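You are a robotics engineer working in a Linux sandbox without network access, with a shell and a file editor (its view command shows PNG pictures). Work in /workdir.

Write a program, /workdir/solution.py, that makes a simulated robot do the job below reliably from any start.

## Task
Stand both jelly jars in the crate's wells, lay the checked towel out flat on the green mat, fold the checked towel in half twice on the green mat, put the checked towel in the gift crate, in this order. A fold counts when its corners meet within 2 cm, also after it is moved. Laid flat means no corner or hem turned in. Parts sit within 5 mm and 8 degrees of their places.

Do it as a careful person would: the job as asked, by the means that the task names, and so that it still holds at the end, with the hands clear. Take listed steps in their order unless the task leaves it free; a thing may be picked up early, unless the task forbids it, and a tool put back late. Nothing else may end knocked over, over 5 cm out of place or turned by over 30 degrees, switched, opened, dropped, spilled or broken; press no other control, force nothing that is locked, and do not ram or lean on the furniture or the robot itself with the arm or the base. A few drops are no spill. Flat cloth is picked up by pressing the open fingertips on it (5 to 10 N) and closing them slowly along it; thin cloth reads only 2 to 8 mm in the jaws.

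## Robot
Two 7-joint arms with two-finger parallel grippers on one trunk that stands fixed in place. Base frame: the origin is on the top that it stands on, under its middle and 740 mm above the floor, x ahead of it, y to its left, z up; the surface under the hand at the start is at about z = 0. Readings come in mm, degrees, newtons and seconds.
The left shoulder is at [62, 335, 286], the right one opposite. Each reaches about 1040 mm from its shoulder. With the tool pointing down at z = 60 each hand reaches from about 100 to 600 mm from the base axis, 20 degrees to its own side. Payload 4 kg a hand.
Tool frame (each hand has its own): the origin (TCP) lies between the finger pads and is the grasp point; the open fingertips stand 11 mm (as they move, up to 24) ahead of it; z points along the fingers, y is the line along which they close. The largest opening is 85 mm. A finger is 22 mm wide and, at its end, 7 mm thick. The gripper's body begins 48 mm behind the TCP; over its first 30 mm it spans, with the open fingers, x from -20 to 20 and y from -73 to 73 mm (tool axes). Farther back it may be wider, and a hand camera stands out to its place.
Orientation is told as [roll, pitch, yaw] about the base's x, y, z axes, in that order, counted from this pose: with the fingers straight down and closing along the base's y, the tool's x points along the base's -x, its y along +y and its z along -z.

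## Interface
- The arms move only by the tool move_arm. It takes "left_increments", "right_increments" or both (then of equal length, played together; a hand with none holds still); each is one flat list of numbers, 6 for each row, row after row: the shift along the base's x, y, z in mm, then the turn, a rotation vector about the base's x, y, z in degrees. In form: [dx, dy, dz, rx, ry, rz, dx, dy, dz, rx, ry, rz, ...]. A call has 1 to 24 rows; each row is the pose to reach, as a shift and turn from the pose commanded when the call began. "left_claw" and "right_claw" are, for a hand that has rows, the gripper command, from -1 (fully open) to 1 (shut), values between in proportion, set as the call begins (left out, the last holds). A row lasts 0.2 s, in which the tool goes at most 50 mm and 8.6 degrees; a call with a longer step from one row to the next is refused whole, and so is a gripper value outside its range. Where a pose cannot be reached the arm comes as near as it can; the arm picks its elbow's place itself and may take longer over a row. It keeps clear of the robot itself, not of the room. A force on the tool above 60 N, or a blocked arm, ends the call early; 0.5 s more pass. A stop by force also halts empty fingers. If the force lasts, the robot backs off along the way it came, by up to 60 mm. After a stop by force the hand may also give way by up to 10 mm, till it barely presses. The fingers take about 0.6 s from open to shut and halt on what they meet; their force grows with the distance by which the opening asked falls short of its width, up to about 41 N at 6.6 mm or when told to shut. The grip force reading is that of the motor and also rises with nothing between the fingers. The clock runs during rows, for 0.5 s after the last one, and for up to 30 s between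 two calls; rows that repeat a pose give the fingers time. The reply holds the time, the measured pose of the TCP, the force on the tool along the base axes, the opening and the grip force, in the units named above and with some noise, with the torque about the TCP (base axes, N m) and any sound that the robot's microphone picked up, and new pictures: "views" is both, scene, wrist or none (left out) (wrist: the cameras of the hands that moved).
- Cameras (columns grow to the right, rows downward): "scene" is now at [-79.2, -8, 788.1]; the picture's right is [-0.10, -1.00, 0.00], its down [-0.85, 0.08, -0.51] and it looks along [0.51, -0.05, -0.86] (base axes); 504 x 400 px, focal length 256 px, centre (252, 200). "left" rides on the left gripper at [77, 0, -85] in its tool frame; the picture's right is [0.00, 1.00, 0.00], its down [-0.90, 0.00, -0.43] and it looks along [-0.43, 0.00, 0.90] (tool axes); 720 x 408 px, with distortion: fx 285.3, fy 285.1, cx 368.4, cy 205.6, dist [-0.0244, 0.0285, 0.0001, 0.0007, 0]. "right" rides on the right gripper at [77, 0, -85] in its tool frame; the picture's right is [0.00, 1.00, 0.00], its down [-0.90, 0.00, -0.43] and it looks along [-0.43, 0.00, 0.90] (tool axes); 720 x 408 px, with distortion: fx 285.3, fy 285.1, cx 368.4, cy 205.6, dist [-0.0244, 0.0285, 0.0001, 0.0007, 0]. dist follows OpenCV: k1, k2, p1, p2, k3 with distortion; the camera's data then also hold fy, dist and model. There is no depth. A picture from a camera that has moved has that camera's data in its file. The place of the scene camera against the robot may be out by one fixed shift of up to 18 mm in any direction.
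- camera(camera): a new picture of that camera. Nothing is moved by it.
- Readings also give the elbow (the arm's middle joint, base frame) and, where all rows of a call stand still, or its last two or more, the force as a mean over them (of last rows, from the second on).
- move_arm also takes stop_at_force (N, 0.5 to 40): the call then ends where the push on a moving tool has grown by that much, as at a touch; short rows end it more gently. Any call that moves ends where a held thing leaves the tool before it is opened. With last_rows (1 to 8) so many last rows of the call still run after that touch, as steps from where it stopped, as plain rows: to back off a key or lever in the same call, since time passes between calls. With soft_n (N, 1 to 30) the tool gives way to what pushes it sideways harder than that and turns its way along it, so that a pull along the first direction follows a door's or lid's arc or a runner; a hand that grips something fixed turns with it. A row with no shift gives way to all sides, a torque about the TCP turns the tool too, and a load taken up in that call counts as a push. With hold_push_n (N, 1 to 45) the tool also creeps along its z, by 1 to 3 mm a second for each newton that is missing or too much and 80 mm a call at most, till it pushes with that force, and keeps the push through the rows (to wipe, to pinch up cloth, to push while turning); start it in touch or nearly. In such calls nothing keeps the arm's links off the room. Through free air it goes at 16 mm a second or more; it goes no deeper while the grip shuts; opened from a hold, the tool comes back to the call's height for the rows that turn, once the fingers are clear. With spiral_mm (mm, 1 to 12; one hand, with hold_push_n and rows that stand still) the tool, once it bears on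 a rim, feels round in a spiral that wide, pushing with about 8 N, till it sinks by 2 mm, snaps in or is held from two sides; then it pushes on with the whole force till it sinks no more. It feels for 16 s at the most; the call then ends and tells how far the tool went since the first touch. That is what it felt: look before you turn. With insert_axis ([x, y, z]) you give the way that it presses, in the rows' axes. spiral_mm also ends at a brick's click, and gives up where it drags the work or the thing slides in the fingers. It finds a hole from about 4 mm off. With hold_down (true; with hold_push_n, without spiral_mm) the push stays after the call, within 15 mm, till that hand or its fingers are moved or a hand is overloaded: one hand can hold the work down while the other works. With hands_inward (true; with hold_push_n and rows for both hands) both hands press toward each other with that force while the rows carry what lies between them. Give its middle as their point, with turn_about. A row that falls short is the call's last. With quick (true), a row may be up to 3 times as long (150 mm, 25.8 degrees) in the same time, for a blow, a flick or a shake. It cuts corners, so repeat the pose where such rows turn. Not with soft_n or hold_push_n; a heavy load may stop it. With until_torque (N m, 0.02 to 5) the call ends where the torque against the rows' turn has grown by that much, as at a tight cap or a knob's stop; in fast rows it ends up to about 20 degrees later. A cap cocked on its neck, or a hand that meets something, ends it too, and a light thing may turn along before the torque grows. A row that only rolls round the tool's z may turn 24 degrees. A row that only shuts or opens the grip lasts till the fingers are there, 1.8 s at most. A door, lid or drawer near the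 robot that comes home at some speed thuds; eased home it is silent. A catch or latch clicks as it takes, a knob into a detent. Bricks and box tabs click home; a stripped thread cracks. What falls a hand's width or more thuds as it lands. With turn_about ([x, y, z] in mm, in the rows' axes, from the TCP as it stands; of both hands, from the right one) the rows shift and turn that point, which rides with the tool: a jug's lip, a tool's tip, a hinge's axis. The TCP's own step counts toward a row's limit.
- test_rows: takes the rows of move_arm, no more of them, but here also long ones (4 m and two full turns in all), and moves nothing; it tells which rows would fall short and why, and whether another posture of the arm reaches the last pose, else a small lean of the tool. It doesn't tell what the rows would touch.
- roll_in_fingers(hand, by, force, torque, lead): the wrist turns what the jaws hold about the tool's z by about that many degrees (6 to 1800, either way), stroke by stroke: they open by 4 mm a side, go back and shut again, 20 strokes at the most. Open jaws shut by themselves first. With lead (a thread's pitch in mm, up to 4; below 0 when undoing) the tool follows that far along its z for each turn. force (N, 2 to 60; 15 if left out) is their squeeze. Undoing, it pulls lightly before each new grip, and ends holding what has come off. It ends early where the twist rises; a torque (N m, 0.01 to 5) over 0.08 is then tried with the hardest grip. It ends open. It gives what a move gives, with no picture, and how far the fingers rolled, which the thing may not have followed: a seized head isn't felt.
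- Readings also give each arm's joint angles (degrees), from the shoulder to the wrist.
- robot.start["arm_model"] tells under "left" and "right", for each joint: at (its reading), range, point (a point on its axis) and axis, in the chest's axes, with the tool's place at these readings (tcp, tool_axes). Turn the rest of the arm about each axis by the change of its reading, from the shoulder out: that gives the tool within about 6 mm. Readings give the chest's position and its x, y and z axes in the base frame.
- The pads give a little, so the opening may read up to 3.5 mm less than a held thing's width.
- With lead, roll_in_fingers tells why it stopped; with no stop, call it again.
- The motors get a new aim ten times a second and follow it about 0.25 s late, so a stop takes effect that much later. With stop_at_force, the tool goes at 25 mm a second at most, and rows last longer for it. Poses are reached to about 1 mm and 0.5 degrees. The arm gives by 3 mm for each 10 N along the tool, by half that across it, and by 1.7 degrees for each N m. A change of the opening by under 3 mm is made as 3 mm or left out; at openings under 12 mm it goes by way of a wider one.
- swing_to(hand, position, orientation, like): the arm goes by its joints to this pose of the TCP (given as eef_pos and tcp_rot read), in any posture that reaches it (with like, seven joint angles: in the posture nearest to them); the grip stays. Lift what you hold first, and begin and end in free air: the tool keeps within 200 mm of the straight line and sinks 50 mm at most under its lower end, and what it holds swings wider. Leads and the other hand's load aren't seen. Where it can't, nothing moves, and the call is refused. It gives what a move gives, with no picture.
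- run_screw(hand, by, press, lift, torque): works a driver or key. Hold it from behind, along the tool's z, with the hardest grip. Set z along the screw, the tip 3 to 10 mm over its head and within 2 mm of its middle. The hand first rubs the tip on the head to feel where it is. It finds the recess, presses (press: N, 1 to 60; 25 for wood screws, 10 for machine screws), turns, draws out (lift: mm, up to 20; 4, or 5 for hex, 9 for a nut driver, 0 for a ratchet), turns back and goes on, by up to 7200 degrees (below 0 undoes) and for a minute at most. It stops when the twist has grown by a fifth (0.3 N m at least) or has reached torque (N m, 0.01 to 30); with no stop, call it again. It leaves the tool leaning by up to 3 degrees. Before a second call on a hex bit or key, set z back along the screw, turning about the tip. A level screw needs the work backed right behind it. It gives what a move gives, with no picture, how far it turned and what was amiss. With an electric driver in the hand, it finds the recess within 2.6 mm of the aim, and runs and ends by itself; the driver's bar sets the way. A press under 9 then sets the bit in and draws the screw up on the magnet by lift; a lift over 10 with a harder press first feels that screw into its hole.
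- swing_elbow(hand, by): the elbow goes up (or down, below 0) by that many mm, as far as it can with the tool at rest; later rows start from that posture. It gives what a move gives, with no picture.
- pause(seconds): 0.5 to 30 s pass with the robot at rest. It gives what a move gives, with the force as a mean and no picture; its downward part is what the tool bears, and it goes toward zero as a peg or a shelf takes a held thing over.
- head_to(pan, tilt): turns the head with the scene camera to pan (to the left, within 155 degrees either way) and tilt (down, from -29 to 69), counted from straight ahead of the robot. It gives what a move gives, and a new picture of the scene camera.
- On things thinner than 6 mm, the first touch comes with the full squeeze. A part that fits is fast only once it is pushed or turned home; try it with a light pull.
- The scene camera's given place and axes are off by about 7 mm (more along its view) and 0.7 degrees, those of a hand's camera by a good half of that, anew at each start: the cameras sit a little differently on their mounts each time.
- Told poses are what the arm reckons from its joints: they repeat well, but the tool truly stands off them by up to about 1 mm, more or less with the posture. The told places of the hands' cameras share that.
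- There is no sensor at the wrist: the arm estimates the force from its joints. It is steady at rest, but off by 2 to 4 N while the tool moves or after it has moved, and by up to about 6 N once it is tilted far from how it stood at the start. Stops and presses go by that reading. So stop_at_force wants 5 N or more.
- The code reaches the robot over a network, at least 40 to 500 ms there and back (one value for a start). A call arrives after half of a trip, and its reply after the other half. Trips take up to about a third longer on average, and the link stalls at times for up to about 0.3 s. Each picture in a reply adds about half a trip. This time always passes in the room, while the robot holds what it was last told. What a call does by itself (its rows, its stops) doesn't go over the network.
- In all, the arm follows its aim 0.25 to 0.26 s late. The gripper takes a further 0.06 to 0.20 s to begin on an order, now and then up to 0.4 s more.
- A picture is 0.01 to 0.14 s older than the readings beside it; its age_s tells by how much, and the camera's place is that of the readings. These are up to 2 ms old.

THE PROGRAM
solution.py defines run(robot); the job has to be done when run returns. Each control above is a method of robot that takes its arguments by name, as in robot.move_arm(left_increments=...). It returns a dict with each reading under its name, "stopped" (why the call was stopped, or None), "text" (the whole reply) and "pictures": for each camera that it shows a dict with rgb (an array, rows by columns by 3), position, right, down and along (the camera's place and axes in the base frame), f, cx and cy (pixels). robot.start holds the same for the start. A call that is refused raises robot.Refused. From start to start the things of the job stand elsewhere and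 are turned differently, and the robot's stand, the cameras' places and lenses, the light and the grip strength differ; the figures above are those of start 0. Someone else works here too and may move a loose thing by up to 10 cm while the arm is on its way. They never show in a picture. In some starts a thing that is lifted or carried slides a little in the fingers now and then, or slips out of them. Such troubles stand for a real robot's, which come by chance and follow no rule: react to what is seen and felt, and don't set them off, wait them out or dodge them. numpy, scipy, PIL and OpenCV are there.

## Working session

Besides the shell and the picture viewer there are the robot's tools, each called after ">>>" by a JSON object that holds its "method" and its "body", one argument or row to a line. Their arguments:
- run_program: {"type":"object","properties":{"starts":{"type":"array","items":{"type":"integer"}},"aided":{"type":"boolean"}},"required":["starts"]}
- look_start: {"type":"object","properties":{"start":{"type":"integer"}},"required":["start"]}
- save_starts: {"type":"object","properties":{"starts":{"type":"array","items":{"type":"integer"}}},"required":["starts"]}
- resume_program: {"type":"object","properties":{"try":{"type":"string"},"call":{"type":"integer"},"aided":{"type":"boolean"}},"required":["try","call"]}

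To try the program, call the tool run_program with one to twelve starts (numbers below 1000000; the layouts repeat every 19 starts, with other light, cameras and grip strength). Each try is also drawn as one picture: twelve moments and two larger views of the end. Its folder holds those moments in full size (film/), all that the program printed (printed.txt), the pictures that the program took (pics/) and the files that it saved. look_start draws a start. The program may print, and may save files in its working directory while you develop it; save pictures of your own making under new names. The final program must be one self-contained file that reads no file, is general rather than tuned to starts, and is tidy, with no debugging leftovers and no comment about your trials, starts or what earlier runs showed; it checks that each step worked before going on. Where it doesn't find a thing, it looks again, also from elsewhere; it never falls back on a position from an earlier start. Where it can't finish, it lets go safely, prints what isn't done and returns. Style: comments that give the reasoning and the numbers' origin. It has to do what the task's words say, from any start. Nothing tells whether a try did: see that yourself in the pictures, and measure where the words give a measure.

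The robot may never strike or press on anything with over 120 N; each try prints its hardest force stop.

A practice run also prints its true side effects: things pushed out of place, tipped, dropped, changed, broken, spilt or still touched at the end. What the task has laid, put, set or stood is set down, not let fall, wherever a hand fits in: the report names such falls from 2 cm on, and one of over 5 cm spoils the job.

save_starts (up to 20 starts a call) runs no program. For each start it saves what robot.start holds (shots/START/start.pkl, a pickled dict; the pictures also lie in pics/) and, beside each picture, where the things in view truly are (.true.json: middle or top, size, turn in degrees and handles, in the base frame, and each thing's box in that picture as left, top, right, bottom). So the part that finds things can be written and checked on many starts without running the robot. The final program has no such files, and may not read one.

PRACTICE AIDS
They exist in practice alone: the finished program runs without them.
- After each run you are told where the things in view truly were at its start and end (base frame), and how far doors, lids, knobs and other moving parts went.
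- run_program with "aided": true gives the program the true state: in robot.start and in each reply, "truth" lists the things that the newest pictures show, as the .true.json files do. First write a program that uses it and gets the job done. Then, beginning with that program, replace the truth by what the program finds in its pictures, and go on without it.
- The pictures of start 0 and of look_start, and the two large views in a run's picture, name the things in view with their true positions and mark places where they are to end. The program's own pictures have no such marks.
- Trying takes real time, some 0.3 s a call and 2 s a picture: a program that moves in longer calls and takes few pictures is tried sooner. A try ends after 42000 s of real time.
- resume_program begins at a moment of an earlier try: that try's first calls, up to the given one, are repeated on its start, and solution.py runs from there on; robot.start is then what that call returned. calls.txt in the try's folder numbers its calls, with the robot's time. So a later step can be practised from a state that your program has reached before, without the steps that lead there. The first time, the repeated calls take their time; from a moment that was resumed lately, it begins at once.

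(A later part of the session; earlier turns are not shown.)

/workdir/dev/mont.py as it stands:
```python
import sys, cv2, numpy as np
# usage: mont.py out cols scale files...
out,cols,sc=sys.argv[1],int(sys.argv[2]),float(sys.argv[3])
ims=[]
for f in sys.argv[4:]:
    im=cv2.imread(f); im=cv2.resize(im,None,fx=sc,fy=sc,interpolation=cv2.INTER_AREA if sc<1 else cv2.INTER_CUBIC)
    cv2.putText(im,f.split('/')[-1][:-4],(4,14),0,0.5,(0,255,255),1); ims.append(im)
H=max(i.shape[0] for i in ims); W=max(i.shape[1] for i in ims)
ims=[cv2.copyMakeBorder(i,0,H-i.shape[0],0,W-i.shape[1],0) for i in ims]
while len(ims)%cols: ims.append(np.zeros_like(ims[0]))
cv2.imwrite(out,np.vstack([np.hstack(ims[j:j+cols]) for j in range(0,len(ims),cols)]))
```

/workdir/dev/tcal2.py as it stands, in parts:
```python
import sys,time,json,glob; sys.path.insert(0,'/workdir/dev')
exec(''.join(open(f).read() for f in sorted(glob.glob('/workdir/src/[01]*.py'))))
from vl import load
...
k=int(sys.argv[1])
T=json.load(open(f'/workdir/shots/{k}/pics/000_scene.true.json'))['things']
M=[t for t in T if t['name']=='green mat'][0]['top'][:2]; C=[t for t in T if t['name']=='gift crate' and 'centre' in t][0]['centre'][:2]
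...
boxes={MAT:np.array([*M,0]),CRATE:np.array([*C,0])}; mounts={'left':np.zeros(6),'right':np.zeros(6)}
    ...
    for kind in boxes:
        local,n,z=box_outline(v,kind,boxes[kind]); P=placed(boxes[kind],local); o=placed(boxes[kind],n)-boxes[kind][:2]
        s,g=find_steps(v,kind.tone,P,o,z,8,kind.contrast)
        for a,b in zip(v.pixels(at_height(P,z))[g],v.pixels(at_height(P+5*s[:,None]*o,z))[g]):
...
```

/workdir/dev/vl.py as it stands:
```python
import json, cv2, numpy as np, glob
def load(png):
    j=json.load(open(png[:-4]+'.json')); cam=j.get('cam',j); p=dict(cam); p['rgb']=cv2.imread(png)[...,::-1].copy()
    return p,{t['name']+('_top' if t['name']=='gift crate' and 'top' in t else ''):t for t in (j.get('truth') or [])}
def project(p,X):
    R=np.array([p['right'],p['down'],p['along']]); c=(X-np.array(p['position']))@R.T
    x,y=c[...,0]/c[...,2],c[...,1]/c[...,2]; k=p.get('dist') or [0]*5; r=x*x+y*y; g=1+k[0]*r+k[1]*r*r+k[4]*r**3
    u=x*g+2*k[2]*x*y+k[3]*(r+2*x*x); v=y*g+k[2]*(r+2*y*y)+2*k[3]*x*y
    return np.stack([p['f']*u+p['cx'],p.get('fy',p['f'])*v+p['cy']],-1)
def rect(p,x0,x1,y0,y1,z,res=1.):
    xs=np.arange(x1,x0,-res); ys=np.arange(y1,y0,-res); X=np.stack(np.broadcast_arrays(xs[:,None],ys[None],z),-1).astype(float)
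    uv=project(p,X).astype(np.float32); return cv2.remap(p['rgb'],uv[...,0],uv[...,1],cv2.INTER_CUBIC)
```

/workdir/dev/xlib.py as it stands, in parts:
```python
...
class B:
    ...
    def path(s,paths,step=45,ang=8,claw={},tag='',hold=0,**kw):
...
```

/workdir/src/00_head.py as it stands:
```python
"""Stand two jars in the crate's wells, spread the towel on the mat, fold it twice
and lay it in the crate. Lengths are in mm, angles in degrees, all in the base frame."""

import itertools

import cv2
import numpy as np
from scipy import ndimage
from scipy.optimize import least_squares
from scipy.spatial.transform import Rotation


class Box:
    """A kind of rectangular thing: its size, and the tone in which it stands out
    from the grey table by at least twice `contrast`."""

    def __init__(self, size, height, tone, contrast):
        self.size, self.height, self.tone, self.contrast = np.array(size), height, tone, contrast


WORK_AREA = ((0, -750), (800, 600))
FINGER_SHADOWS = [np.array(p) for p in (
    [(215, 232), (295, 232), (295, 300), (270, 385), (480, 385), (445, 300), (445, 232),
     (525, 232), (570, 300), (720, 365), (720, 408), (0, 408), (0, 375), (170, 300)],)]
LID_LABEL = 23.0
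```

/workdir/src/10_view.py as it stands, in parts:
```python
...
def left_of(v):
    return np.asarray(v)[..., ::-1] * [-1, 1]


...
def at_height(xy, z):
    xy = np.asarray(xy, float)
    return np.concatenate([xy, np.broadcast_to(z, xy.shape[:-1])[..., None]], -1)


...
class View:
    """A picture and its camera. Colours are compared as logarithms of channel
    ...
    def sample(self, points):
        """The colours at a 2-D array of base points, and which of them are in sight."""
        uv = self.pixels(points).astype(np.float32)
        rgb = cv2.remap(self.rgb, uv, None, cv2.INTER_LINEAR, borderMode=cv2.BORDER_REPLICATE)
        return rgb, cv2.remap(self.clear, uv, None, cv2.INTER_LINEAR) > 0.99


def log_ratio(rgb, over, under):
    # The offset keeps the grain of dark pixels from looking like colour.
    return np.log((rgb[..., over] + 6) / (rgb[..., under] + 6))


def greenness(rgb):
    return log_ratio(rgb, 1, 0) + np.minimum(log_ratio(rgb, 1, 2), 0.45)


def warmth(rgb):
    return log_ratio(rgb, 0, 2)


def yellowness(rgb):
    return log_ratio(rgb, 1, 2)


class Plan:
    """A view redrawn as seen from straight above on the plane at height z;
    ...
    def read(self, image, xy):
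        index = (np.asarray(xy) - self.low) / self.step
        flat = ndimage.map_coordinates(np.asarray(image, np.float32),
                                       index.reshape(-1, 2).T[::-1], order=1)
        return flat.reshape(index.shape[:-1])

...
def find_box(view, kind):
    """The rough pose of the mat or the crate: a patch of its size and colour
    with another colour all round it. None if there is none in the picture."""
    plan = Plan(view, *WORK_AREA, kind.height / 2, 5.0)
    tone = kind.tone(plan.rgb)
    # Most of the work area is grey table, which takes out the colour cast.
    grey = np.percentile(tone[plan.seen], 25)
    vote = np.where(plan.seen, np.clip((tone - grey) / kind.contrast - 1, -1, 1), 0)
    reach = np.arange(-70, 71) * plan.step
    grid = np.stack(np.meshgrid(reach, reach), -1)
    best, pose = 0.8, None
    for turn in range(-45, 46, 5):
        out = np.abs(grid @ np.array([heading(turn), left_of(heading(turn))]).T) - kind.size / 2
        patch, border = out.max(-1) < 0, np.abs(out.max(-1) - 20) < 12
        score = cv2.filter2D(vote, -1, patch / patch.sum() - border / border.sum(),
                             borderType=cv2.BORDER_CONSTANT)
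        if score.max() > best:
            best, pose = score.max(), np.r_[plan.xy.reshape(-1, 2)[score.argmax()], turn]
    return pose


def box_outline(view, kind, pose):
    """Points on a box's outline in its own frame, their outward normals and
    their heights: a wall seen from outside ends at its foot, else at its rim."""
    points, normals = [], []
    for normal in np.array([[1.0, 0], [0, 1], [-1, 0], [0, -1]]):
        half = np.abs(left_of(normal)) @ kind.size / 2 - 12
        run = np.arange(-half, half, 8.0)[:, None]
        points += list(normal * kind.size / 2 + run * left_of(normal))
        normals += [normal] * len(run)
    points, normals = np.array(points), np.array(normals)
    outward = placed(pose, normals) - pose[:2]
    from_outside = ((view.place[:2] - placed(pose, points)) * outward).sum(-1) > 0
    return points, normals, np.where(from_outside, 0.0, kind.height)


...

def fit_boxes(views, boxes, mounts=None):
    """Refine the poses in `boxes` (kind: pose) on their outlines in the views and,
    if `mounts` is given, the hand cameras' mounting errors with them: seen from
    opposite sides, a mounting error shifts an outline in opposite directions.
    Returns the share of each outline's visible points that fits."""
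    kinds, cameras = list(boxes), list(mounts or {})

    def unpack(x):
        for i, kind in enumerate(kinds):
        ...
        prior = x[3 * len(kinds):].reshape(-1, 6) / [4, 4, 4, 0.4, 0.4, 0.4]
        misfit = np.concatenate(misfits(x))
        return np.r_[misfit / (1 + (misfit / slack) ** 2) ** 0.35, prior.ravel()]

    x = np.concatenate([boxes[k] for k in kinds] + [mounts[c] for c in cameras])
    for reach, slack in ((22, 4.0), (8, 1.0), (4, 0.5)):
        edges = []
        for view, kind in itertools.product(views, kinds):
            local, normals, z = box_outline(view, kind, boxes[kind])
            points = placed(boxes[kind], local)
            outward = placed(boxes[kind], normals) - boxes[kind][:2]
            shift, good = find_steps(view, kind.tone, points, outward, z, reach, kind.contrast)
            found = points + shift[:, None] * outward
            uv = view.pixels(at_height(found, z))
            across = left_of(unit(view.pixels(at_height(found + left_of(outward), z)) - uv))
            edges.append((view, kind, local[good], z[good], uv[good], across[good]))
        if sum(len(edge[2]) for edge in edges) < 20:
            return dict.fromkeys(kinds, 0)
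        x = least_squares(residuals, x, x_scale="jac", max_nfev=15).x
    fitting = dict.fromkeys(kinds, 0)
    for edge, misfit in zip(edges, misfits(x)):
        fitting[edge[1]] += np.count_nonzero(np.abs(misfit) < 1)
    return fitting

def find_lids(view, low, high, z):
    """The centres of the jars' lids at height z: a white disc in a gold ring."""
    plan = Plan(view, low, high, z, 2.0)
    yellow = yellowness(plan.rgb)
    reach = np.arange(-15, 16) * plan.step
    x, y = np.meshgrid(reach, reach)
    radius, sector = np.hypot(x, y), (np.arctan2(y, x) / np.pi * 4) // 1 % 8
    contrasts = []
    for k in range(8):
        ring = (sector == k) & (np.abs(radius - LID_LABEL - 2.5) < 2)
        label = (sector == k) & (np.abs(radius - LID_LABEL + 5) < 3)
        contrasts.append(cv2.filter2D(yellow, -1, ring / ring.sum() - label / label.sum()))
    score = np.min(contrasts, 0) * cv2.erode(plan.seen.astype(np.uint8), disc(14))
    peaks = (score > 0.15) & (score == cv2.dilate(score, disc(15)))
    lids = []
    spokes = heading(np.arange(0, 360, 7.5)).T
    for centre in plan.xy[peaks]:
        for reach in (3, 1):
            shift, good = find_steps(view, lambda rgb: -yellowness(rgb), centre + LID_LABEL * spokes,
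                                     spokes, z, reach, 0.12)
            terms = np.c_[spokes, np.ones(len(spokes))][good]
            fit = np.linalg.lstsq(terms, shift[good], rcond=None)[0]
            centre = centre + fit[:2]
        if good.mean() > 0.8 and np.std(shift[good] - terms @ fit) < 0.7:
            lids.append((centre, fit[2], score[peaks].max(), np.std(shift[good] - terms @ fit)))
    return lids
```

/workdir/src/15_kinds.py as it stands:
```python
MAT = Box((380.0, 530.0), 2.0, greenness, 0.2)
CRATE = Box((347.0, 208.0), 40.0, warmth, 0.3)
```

View /workdir/view/a.png

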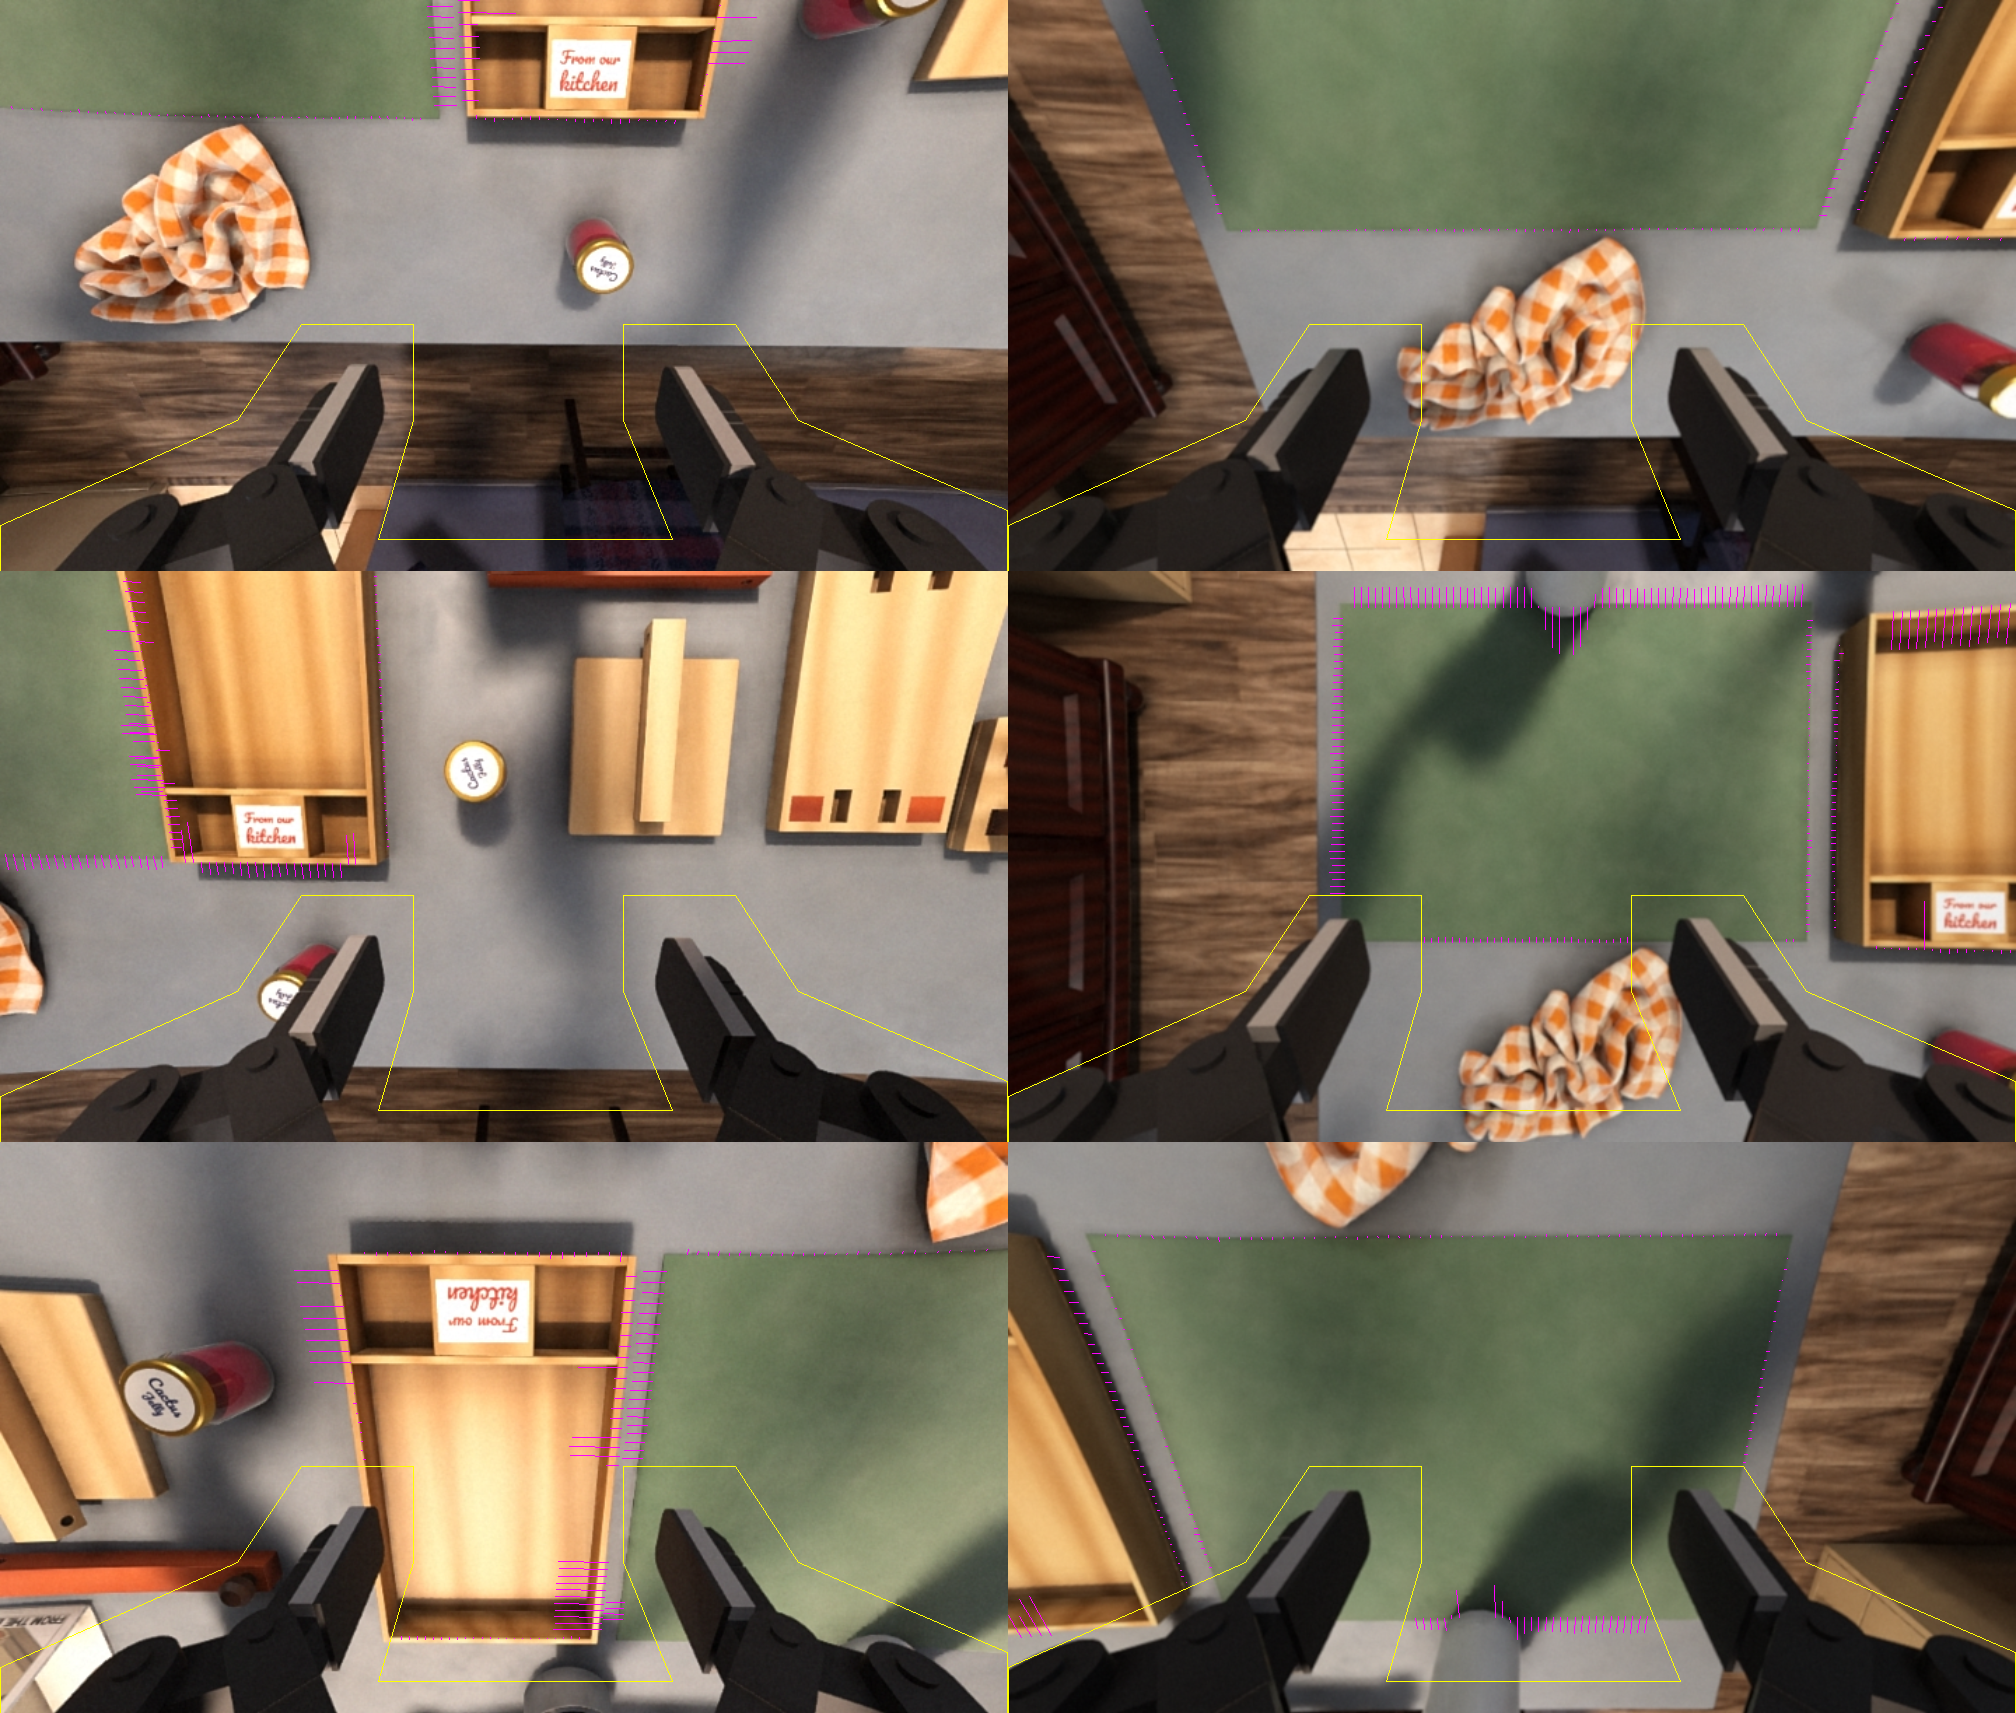

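```bash
cd /workdir && python - <<'E'
import re
s=open('src/10_view.py').read()
s=s.replace('''def greenness(rgb):
    return log_ratio(rgb, 1, 0) + np.minimum(log_ratio(rgb, 1, 2), 0.45)


def warmth(rgb):
    return log_ratio(rgb, 0, 2)


def yellowness(rgb):
    return log_ratio(rgb, 1, 2)
''','''def share(rgb, mix):
    """A mix of the channels relative to the brightness."""
    return rgb @ np.float32(mix) / (rgb.mean(-1) + 6)
''')
s=s.replace("tone = kind.tone(plan.rgb)","tone = share(plan.rgb, kind.mix)")
a=s.index('def box_outline'); b=s.index('def fit_boxes')
s=s[:a]+'''def box_outline(kind):
    """Points along a box's upper outer edge in its own frame, and their outward normals."""
    points, normals = [], []
    for normal in np.array([[1.0, 0], [0, 1], [-1, 0], [0, -1]]):
        half = np.abs(left_of(normal)) @ kind.size / 2 - 12
        run = np.arange(-half, half, 8.0)[:, None]
        points += list(normal * kind.size / 2 + run * left_of(normal))
        normals += [normal] * len(run)
    return np.array(points), np.array(normals)


def find_steps(view, mix, points, outward, z, reach, least):
    """How far along `outward` from each point a mix of the channels drops most
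    steeply, and whether it drops there by the share `least` of the brightness."""
    offsets = np.arange(-reach - 4, reach + 4.1, 0.5)
    rgb, seen = view.sample(at_height(points[:, None] + offsets[:, None] * outward[:, None], z))
    level = ndimage.gaussian_filter1d(rgb @ np.float32(mix), 2, axis=1)
    drop = level[:, :-10] - level[:, 10:]
    # The centre of the slope, unlike its peak, stays put in a grainy picture.
    slope = np.maximum(-np.gradient(level, axis=1), 0) ** 2
    slope *= np.abs(np.arange(len(offsets)) - 5 - drop.argmax(1)[:, None]) <= 6
    good = seen.all(1) & (drop.max(1) > least * rgb.mean((1, 2)))
    return slope @ offsets / (slope.sum(1) + 1e-9), good


'''+s[b:]
s=s.replace("local, normals, z = box_outline(view, kind, boxes[kind])","(local, normals), z = box_outline(kind), kind.height")
s=s.replace("find_steps(view, kind.tone, points, outward, z, reach, kind.contrast)","find_steps(view, kind.mix, points, outward, z, reach, kind.contrast)")
s=s.replace("local[good], z[good], uv","local[good], z, uv")
s=s.replace("yellow = yellowness(plan.rgb)","yellow = share(plan.rgb, (0.5, 0.5, -1))")
s=s.replace("lambda rgb: -yellowness(rgb), centre","(-0.3, 0, 1), centre")
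s=s.replace("LID_LABEL = 23.0","LID_LABEL = 21.7")
open('src/10_view.py','w').write(s)
s=open('src/00_head.py').read()
s=s.replace("tone","mix").replace("LID_LABEL = 23.0","LID_LABEL = 21.7")
open('src/00_head.py','w').write(s)
open('src/15_kinds.py','w').write('''MAT = Box((380.0, 530.0), 2.0, (-0.7, 1, -0.3), 0.1)
CRATE = Box((347.0, 208.0), 40.0, (1, 0, -1), 0.3)
''')
s=open('dev/tcal2.py').read()
s=s.replace("local,n,z=box_outline(v,kind,boxes[kind])","local,n=box_outline(kind); z=kind.height").replace("kind.tone","kind.mix")
open('dev/tcal2.py','w').write(s)
E
python dev/tcal.py | sed 's/np.float64//g; s/array//g'; python dev/tcal2.py 8
```

```text
1 [285.0, -220.0] [303.0, 185.0] coarse [ 285. -180.    0.] [300. 200.   0.] None [295. 190.   0.] [310. 180.   0.]
{'left': array([-1.98, -1.55, -2.76, -0.23, -0.22,  0.34]), 'right': array([ 2.11,  2.37,  9.01,  0.44, -0.13, -0.21])}Traceback (most recent call last):
  File "/workdir/dev/tcal.py", line 17, in <module>
    f=fit_boxes(views,boxes,mounts)
  File "<string>", line 216, in fit_boxes
ValueError: zero-dimensional arrays cannot be concatenated
```

View /workdir/view/a.png

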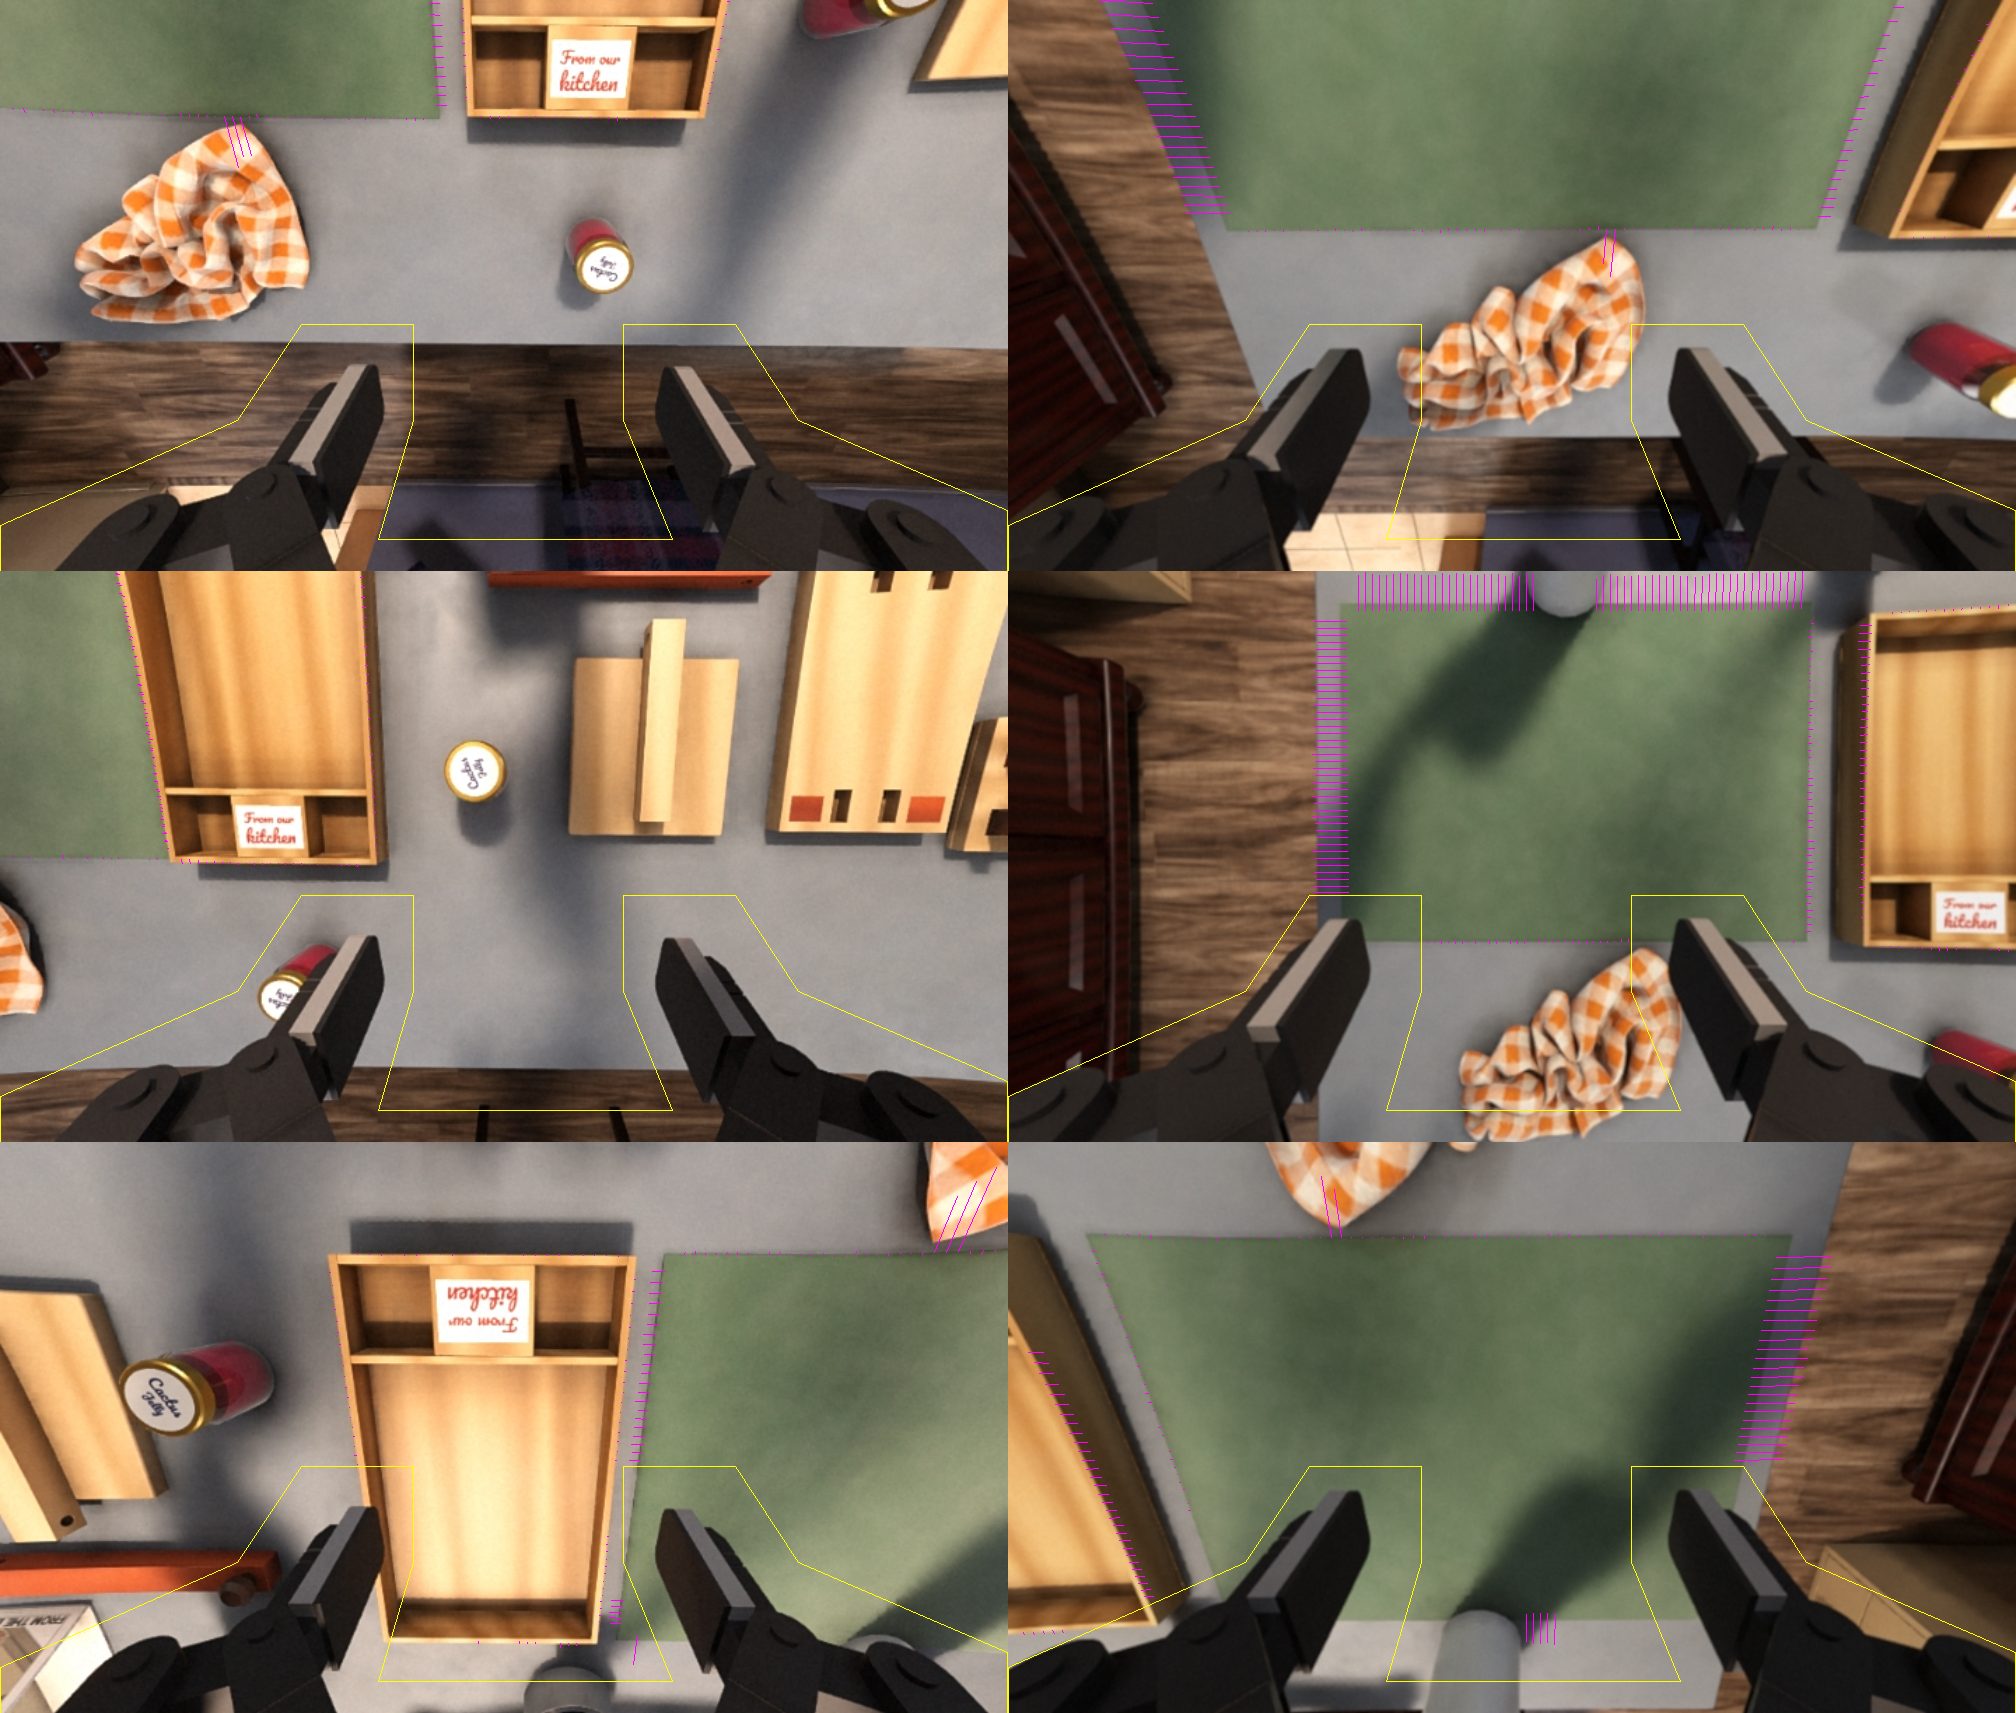

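```bash
cd /workdir && python - <<'E'
s=open('src/10_view.py').read()
s=s.replace('''    # Most of the work area is grey table, which takes out the colour cast.
    grey = np.percentile(tone[plan.seen], 25)
''','').replace("(tone - grey) / kind","tone / kind")
open('src/10_view.py','w').write(s)
open('src/15_kinds.py','w').write('''MAT = Box((390.0, 540.0), 2.0, (-0.6, 1, -0.4), 0.1)
CRATE = Box((347.0, 208.0), 40.0, (1, 0, -1), 0.3)
''')
E
python dev/tcal.py | sed 's/np.float64//g; s/array//g'
```

```text
1 [285.0, -220.0] [303.0, 185.0] coarse [ 285. -215.    0.] [300. 205.   0.] [ 280. -220.    0.] [295. 185.   0.] [310. 180.   0.]
    [-0.68 -0.54  0.04] [-0.86 -0.58  0.  ] {'left': ([ 3.04,  0.2 , -3.76, -0.01,  0.32,  0.18]), 'right': ([-4.44,  1.16,  3.29,  0.08, -0.43,  0.29])} [np.int64(577), np.int64(365)] 0.54 0.48
      lids 1 [(([-0.15, -0.98]), (-0.72), 0.43, (0.11)), (([-0.18, -0.47]), (-0.69), 0.43, (0.08))]
      lids 2 []
      lids 3 [(([-0.44, -0.29]), (-0.64), 0.45, (0.04))]
      lids 6 [(([-0.88, -2.75]), (1.26), 0.2, (0.44))]
      lids 9 []
2 [285.0, -220.0] [303.0, 185.0] coarse [ 290. -220.    0.] [320. 190.   0.] [ 285. -220.    0.] [295. 185.   0.] [310. 180.   0.]
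    [-1.13  0.61  0.02] [-1.12  0.71 -0.08] {'left': ([-1.28, -0.74,  5.07, -0.15, -0.05,  0.04]), 'right': ([ 1.91, -1.9 ,  8.36, -0.16, -0.1 ,  0.13])} [np.int64(601), np.int64(373)] 0.49 0.47
      lids 1 [(([-0.1 ,  0.96]), (-0.68), 0.43, (0.11)), (([-0.74,  1.14]), (-0.66), 0.43, (0.09))]
      lids 2 []
      lids 3 [(([-1.16,  1.9 ]), (-0.49), 0.56, (0.07))]
      lids 6 [(([-0.52, -0.78]), (-0.27), 0.34, (0.38))]
6 [285.0, -220.0] [303.0, 185.0] coarse [ 285. -230.    0.] [310. 185.   0.] [ 280. -225.    0.] [305. 185.   0.] [305. 175.   0.]
    [ 0.13 -1.08  0.24] [-1.85 -0.45  0.29] {'left': ([-0.22,  5.61,  8.77, -0.13, -0.14,  0.13]), 'right': ([ 3.72,  4.92, -2.03, -0.2 , -0.07,  0.25])} [np.int64(473), np.int64(383)] 0.49 0.62
      lids 1 [(([-2.03,  1.56]), (-0.76), 0.22, (0.17))]
      lids 2 []
      lids 3 []
      lids 6 []
8 [285.0, -320.0] [303.0, 85.0] coarse [ 285. -310.    0.] [300. 100.   0.] [ 275. -325.    0.] [295.  85.   0.] [310.  85.   0.]
    [ 0.67 -1.01  0.09] [ 0.26 -0.39  0.12] {'left': ([-1.91, -1.15, -2.85, -0.28, -0.22,  0.38]), 'right': ([ 0.39,  3.92,  8.11,  0.22, -0.23, -0.19])} [np.int64(532), np.int64(337)] 0.49 0.57
      lids 1 [(([ 0.56, -0.61]), (-0.63), 0.51, (0.1))]
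      lids 2 [(([ 1.22, -0.41]), (-0.76), 0.21, (0.1))]
      lids 3 [(([ 0.01, -0.29]), (-0.64), 0.42, (0.07))]
      lids 6 []
      lids 9 []
14 [235.0, -270.0] [253.0, 135.0] coarse [ 240. -260.    0.] [265. 150.   0.] [ 235. -275.    0.] [250. 140.   0.] [255. 125.   0.]
    [ 0.24  0.95 -0.05] [ 1.03  0.85 -0.05] {'left': ([ 1.55, -2.3 ,  1.67,  0.54, -0.31, -0.05]), 'right': ([ 2.9 ,  2.2 , -6.25, -0.11, -0.2 , -0.  ])} [np.int64(501), np.int64(317)] 0.53 0.48
      lids 1 [(([0.64, 0.02]), (-0.59), 0.32, (0.09))]
      lids 2 []
      lids 3 [(([1.11, 1.05]), (-0.4), 0.41, (0.08)), (([0.77, 1.29]), (-0.39), 0.41, (0.15))]
      lids 6 []
      lids 9 []
16 [235.0, -270.0] [253.0, 135.0] coarse [ 250. -295.    0.] [275. 125.   0.] [ 235. -265.    0.] [245. 135.   0.] [260. 130.   0.]
    [-0.29  0.54  0.02] [-0.46  0.38 -0.09] {'left': ([ 2.57, -1.29,  4.03, -0.33,  0.27, -0.09]), 'right': ([-1.25, -1.44, -2.76,  0.08,  0.29, -0.08])} [np.int64(528), np.int64(355)] 0.48 0.53
      lids 1 [(([-0.64, -0.02]), (-0.82), 0.32, (0.12))]
      lids 2 []
      lids 3 []
      lids 6 [(([ 0.35, -1.45]), (1.51), 0.23, (0.56))]
      lids 9 []
```

```bash
cd /workdir && cat > dev/tlid.py <<'E'
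import sys,time,json,glob; sys.path.insert(0,'/workdir/dev')
exec(''.join(open(f).read() for f in sorted(glob.glob('/workdir/src/[01]*.py'))))
from vl import load
ims=[]
for k in (1,2,6,8,14,16):
    T=json.load(open(f'/workdir/shots/{k}/pics/000_scene.true.json'))['things']
    J=np.array([t['centre'][:2] for t in T if 'jar' in t['name']]); row=[]
    for f in sorted(glob.glob(f'/workdir/runs/004_start{k}/pics/0*_left.png')):
        v=View(load(f)[0],'left')
        for j in J:
            p=Plan(v,j-45,j+45,82,0.5)
            if p.seen[90,90] and len(row)<5 and v.place[2]>170:
                im=p.rgb[...,::-1].astype(np.uint8).copy(); cv2.putText(im,f[-12:-9]+f' {v.place[2]:.0f}',(2,12),0,.4,(0,255,255))
                s=cv2.applyColorMap(np.clip(share(p.rgb,(.5,.5,-1))*255,0,255).astype(np.uint8),cv2.COLORMAP_TURBO); row.append(np.hstack([im,s]))
    row+=[row[0]*0]*(5-len(row)); ims.append(np.hstack(row))
cv2.imwrite('/workdir/view/a.png',np.vstack(ims))
E
python dev/tlid.py; python dev/mont.py view/b.png 3 0.8 runs/004_start8/pics/0{06,09,10,15,17,19,21,26,27}_left.png
```

```text
[ WARN:0@0.037] global loadsave.cpp:275 findDecoder imread_('runs/004_start8/pics/015_left.png'): can't open/read file: check file path/integrity
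Traceback (most recent call last):
  File "/workdir/dev/mont.py", line 6, in <module>
    im=cv2.imread(f); im=cv2.resize(im,None,fx=sc,fy=sc,interpolation=cv2.INTER_AREA if sc<1 else cv2.INTER_CUBIC)
                         ~~~~~~~~~~^^^^^^^^^^^^^^^^^^^^^^^^^^^^^^^^^^^^^^^^^^^^^^^^^^^^^^^^^^^^^^^^^^^^^^^^^^^^^^^
cv2.error: OpenCV(4.12.0) /io/opencv/modules/imgproc/src/resize.cpp:4208: error: (-215:Assertion failed) !ssize.empty() in function 'resize'
```

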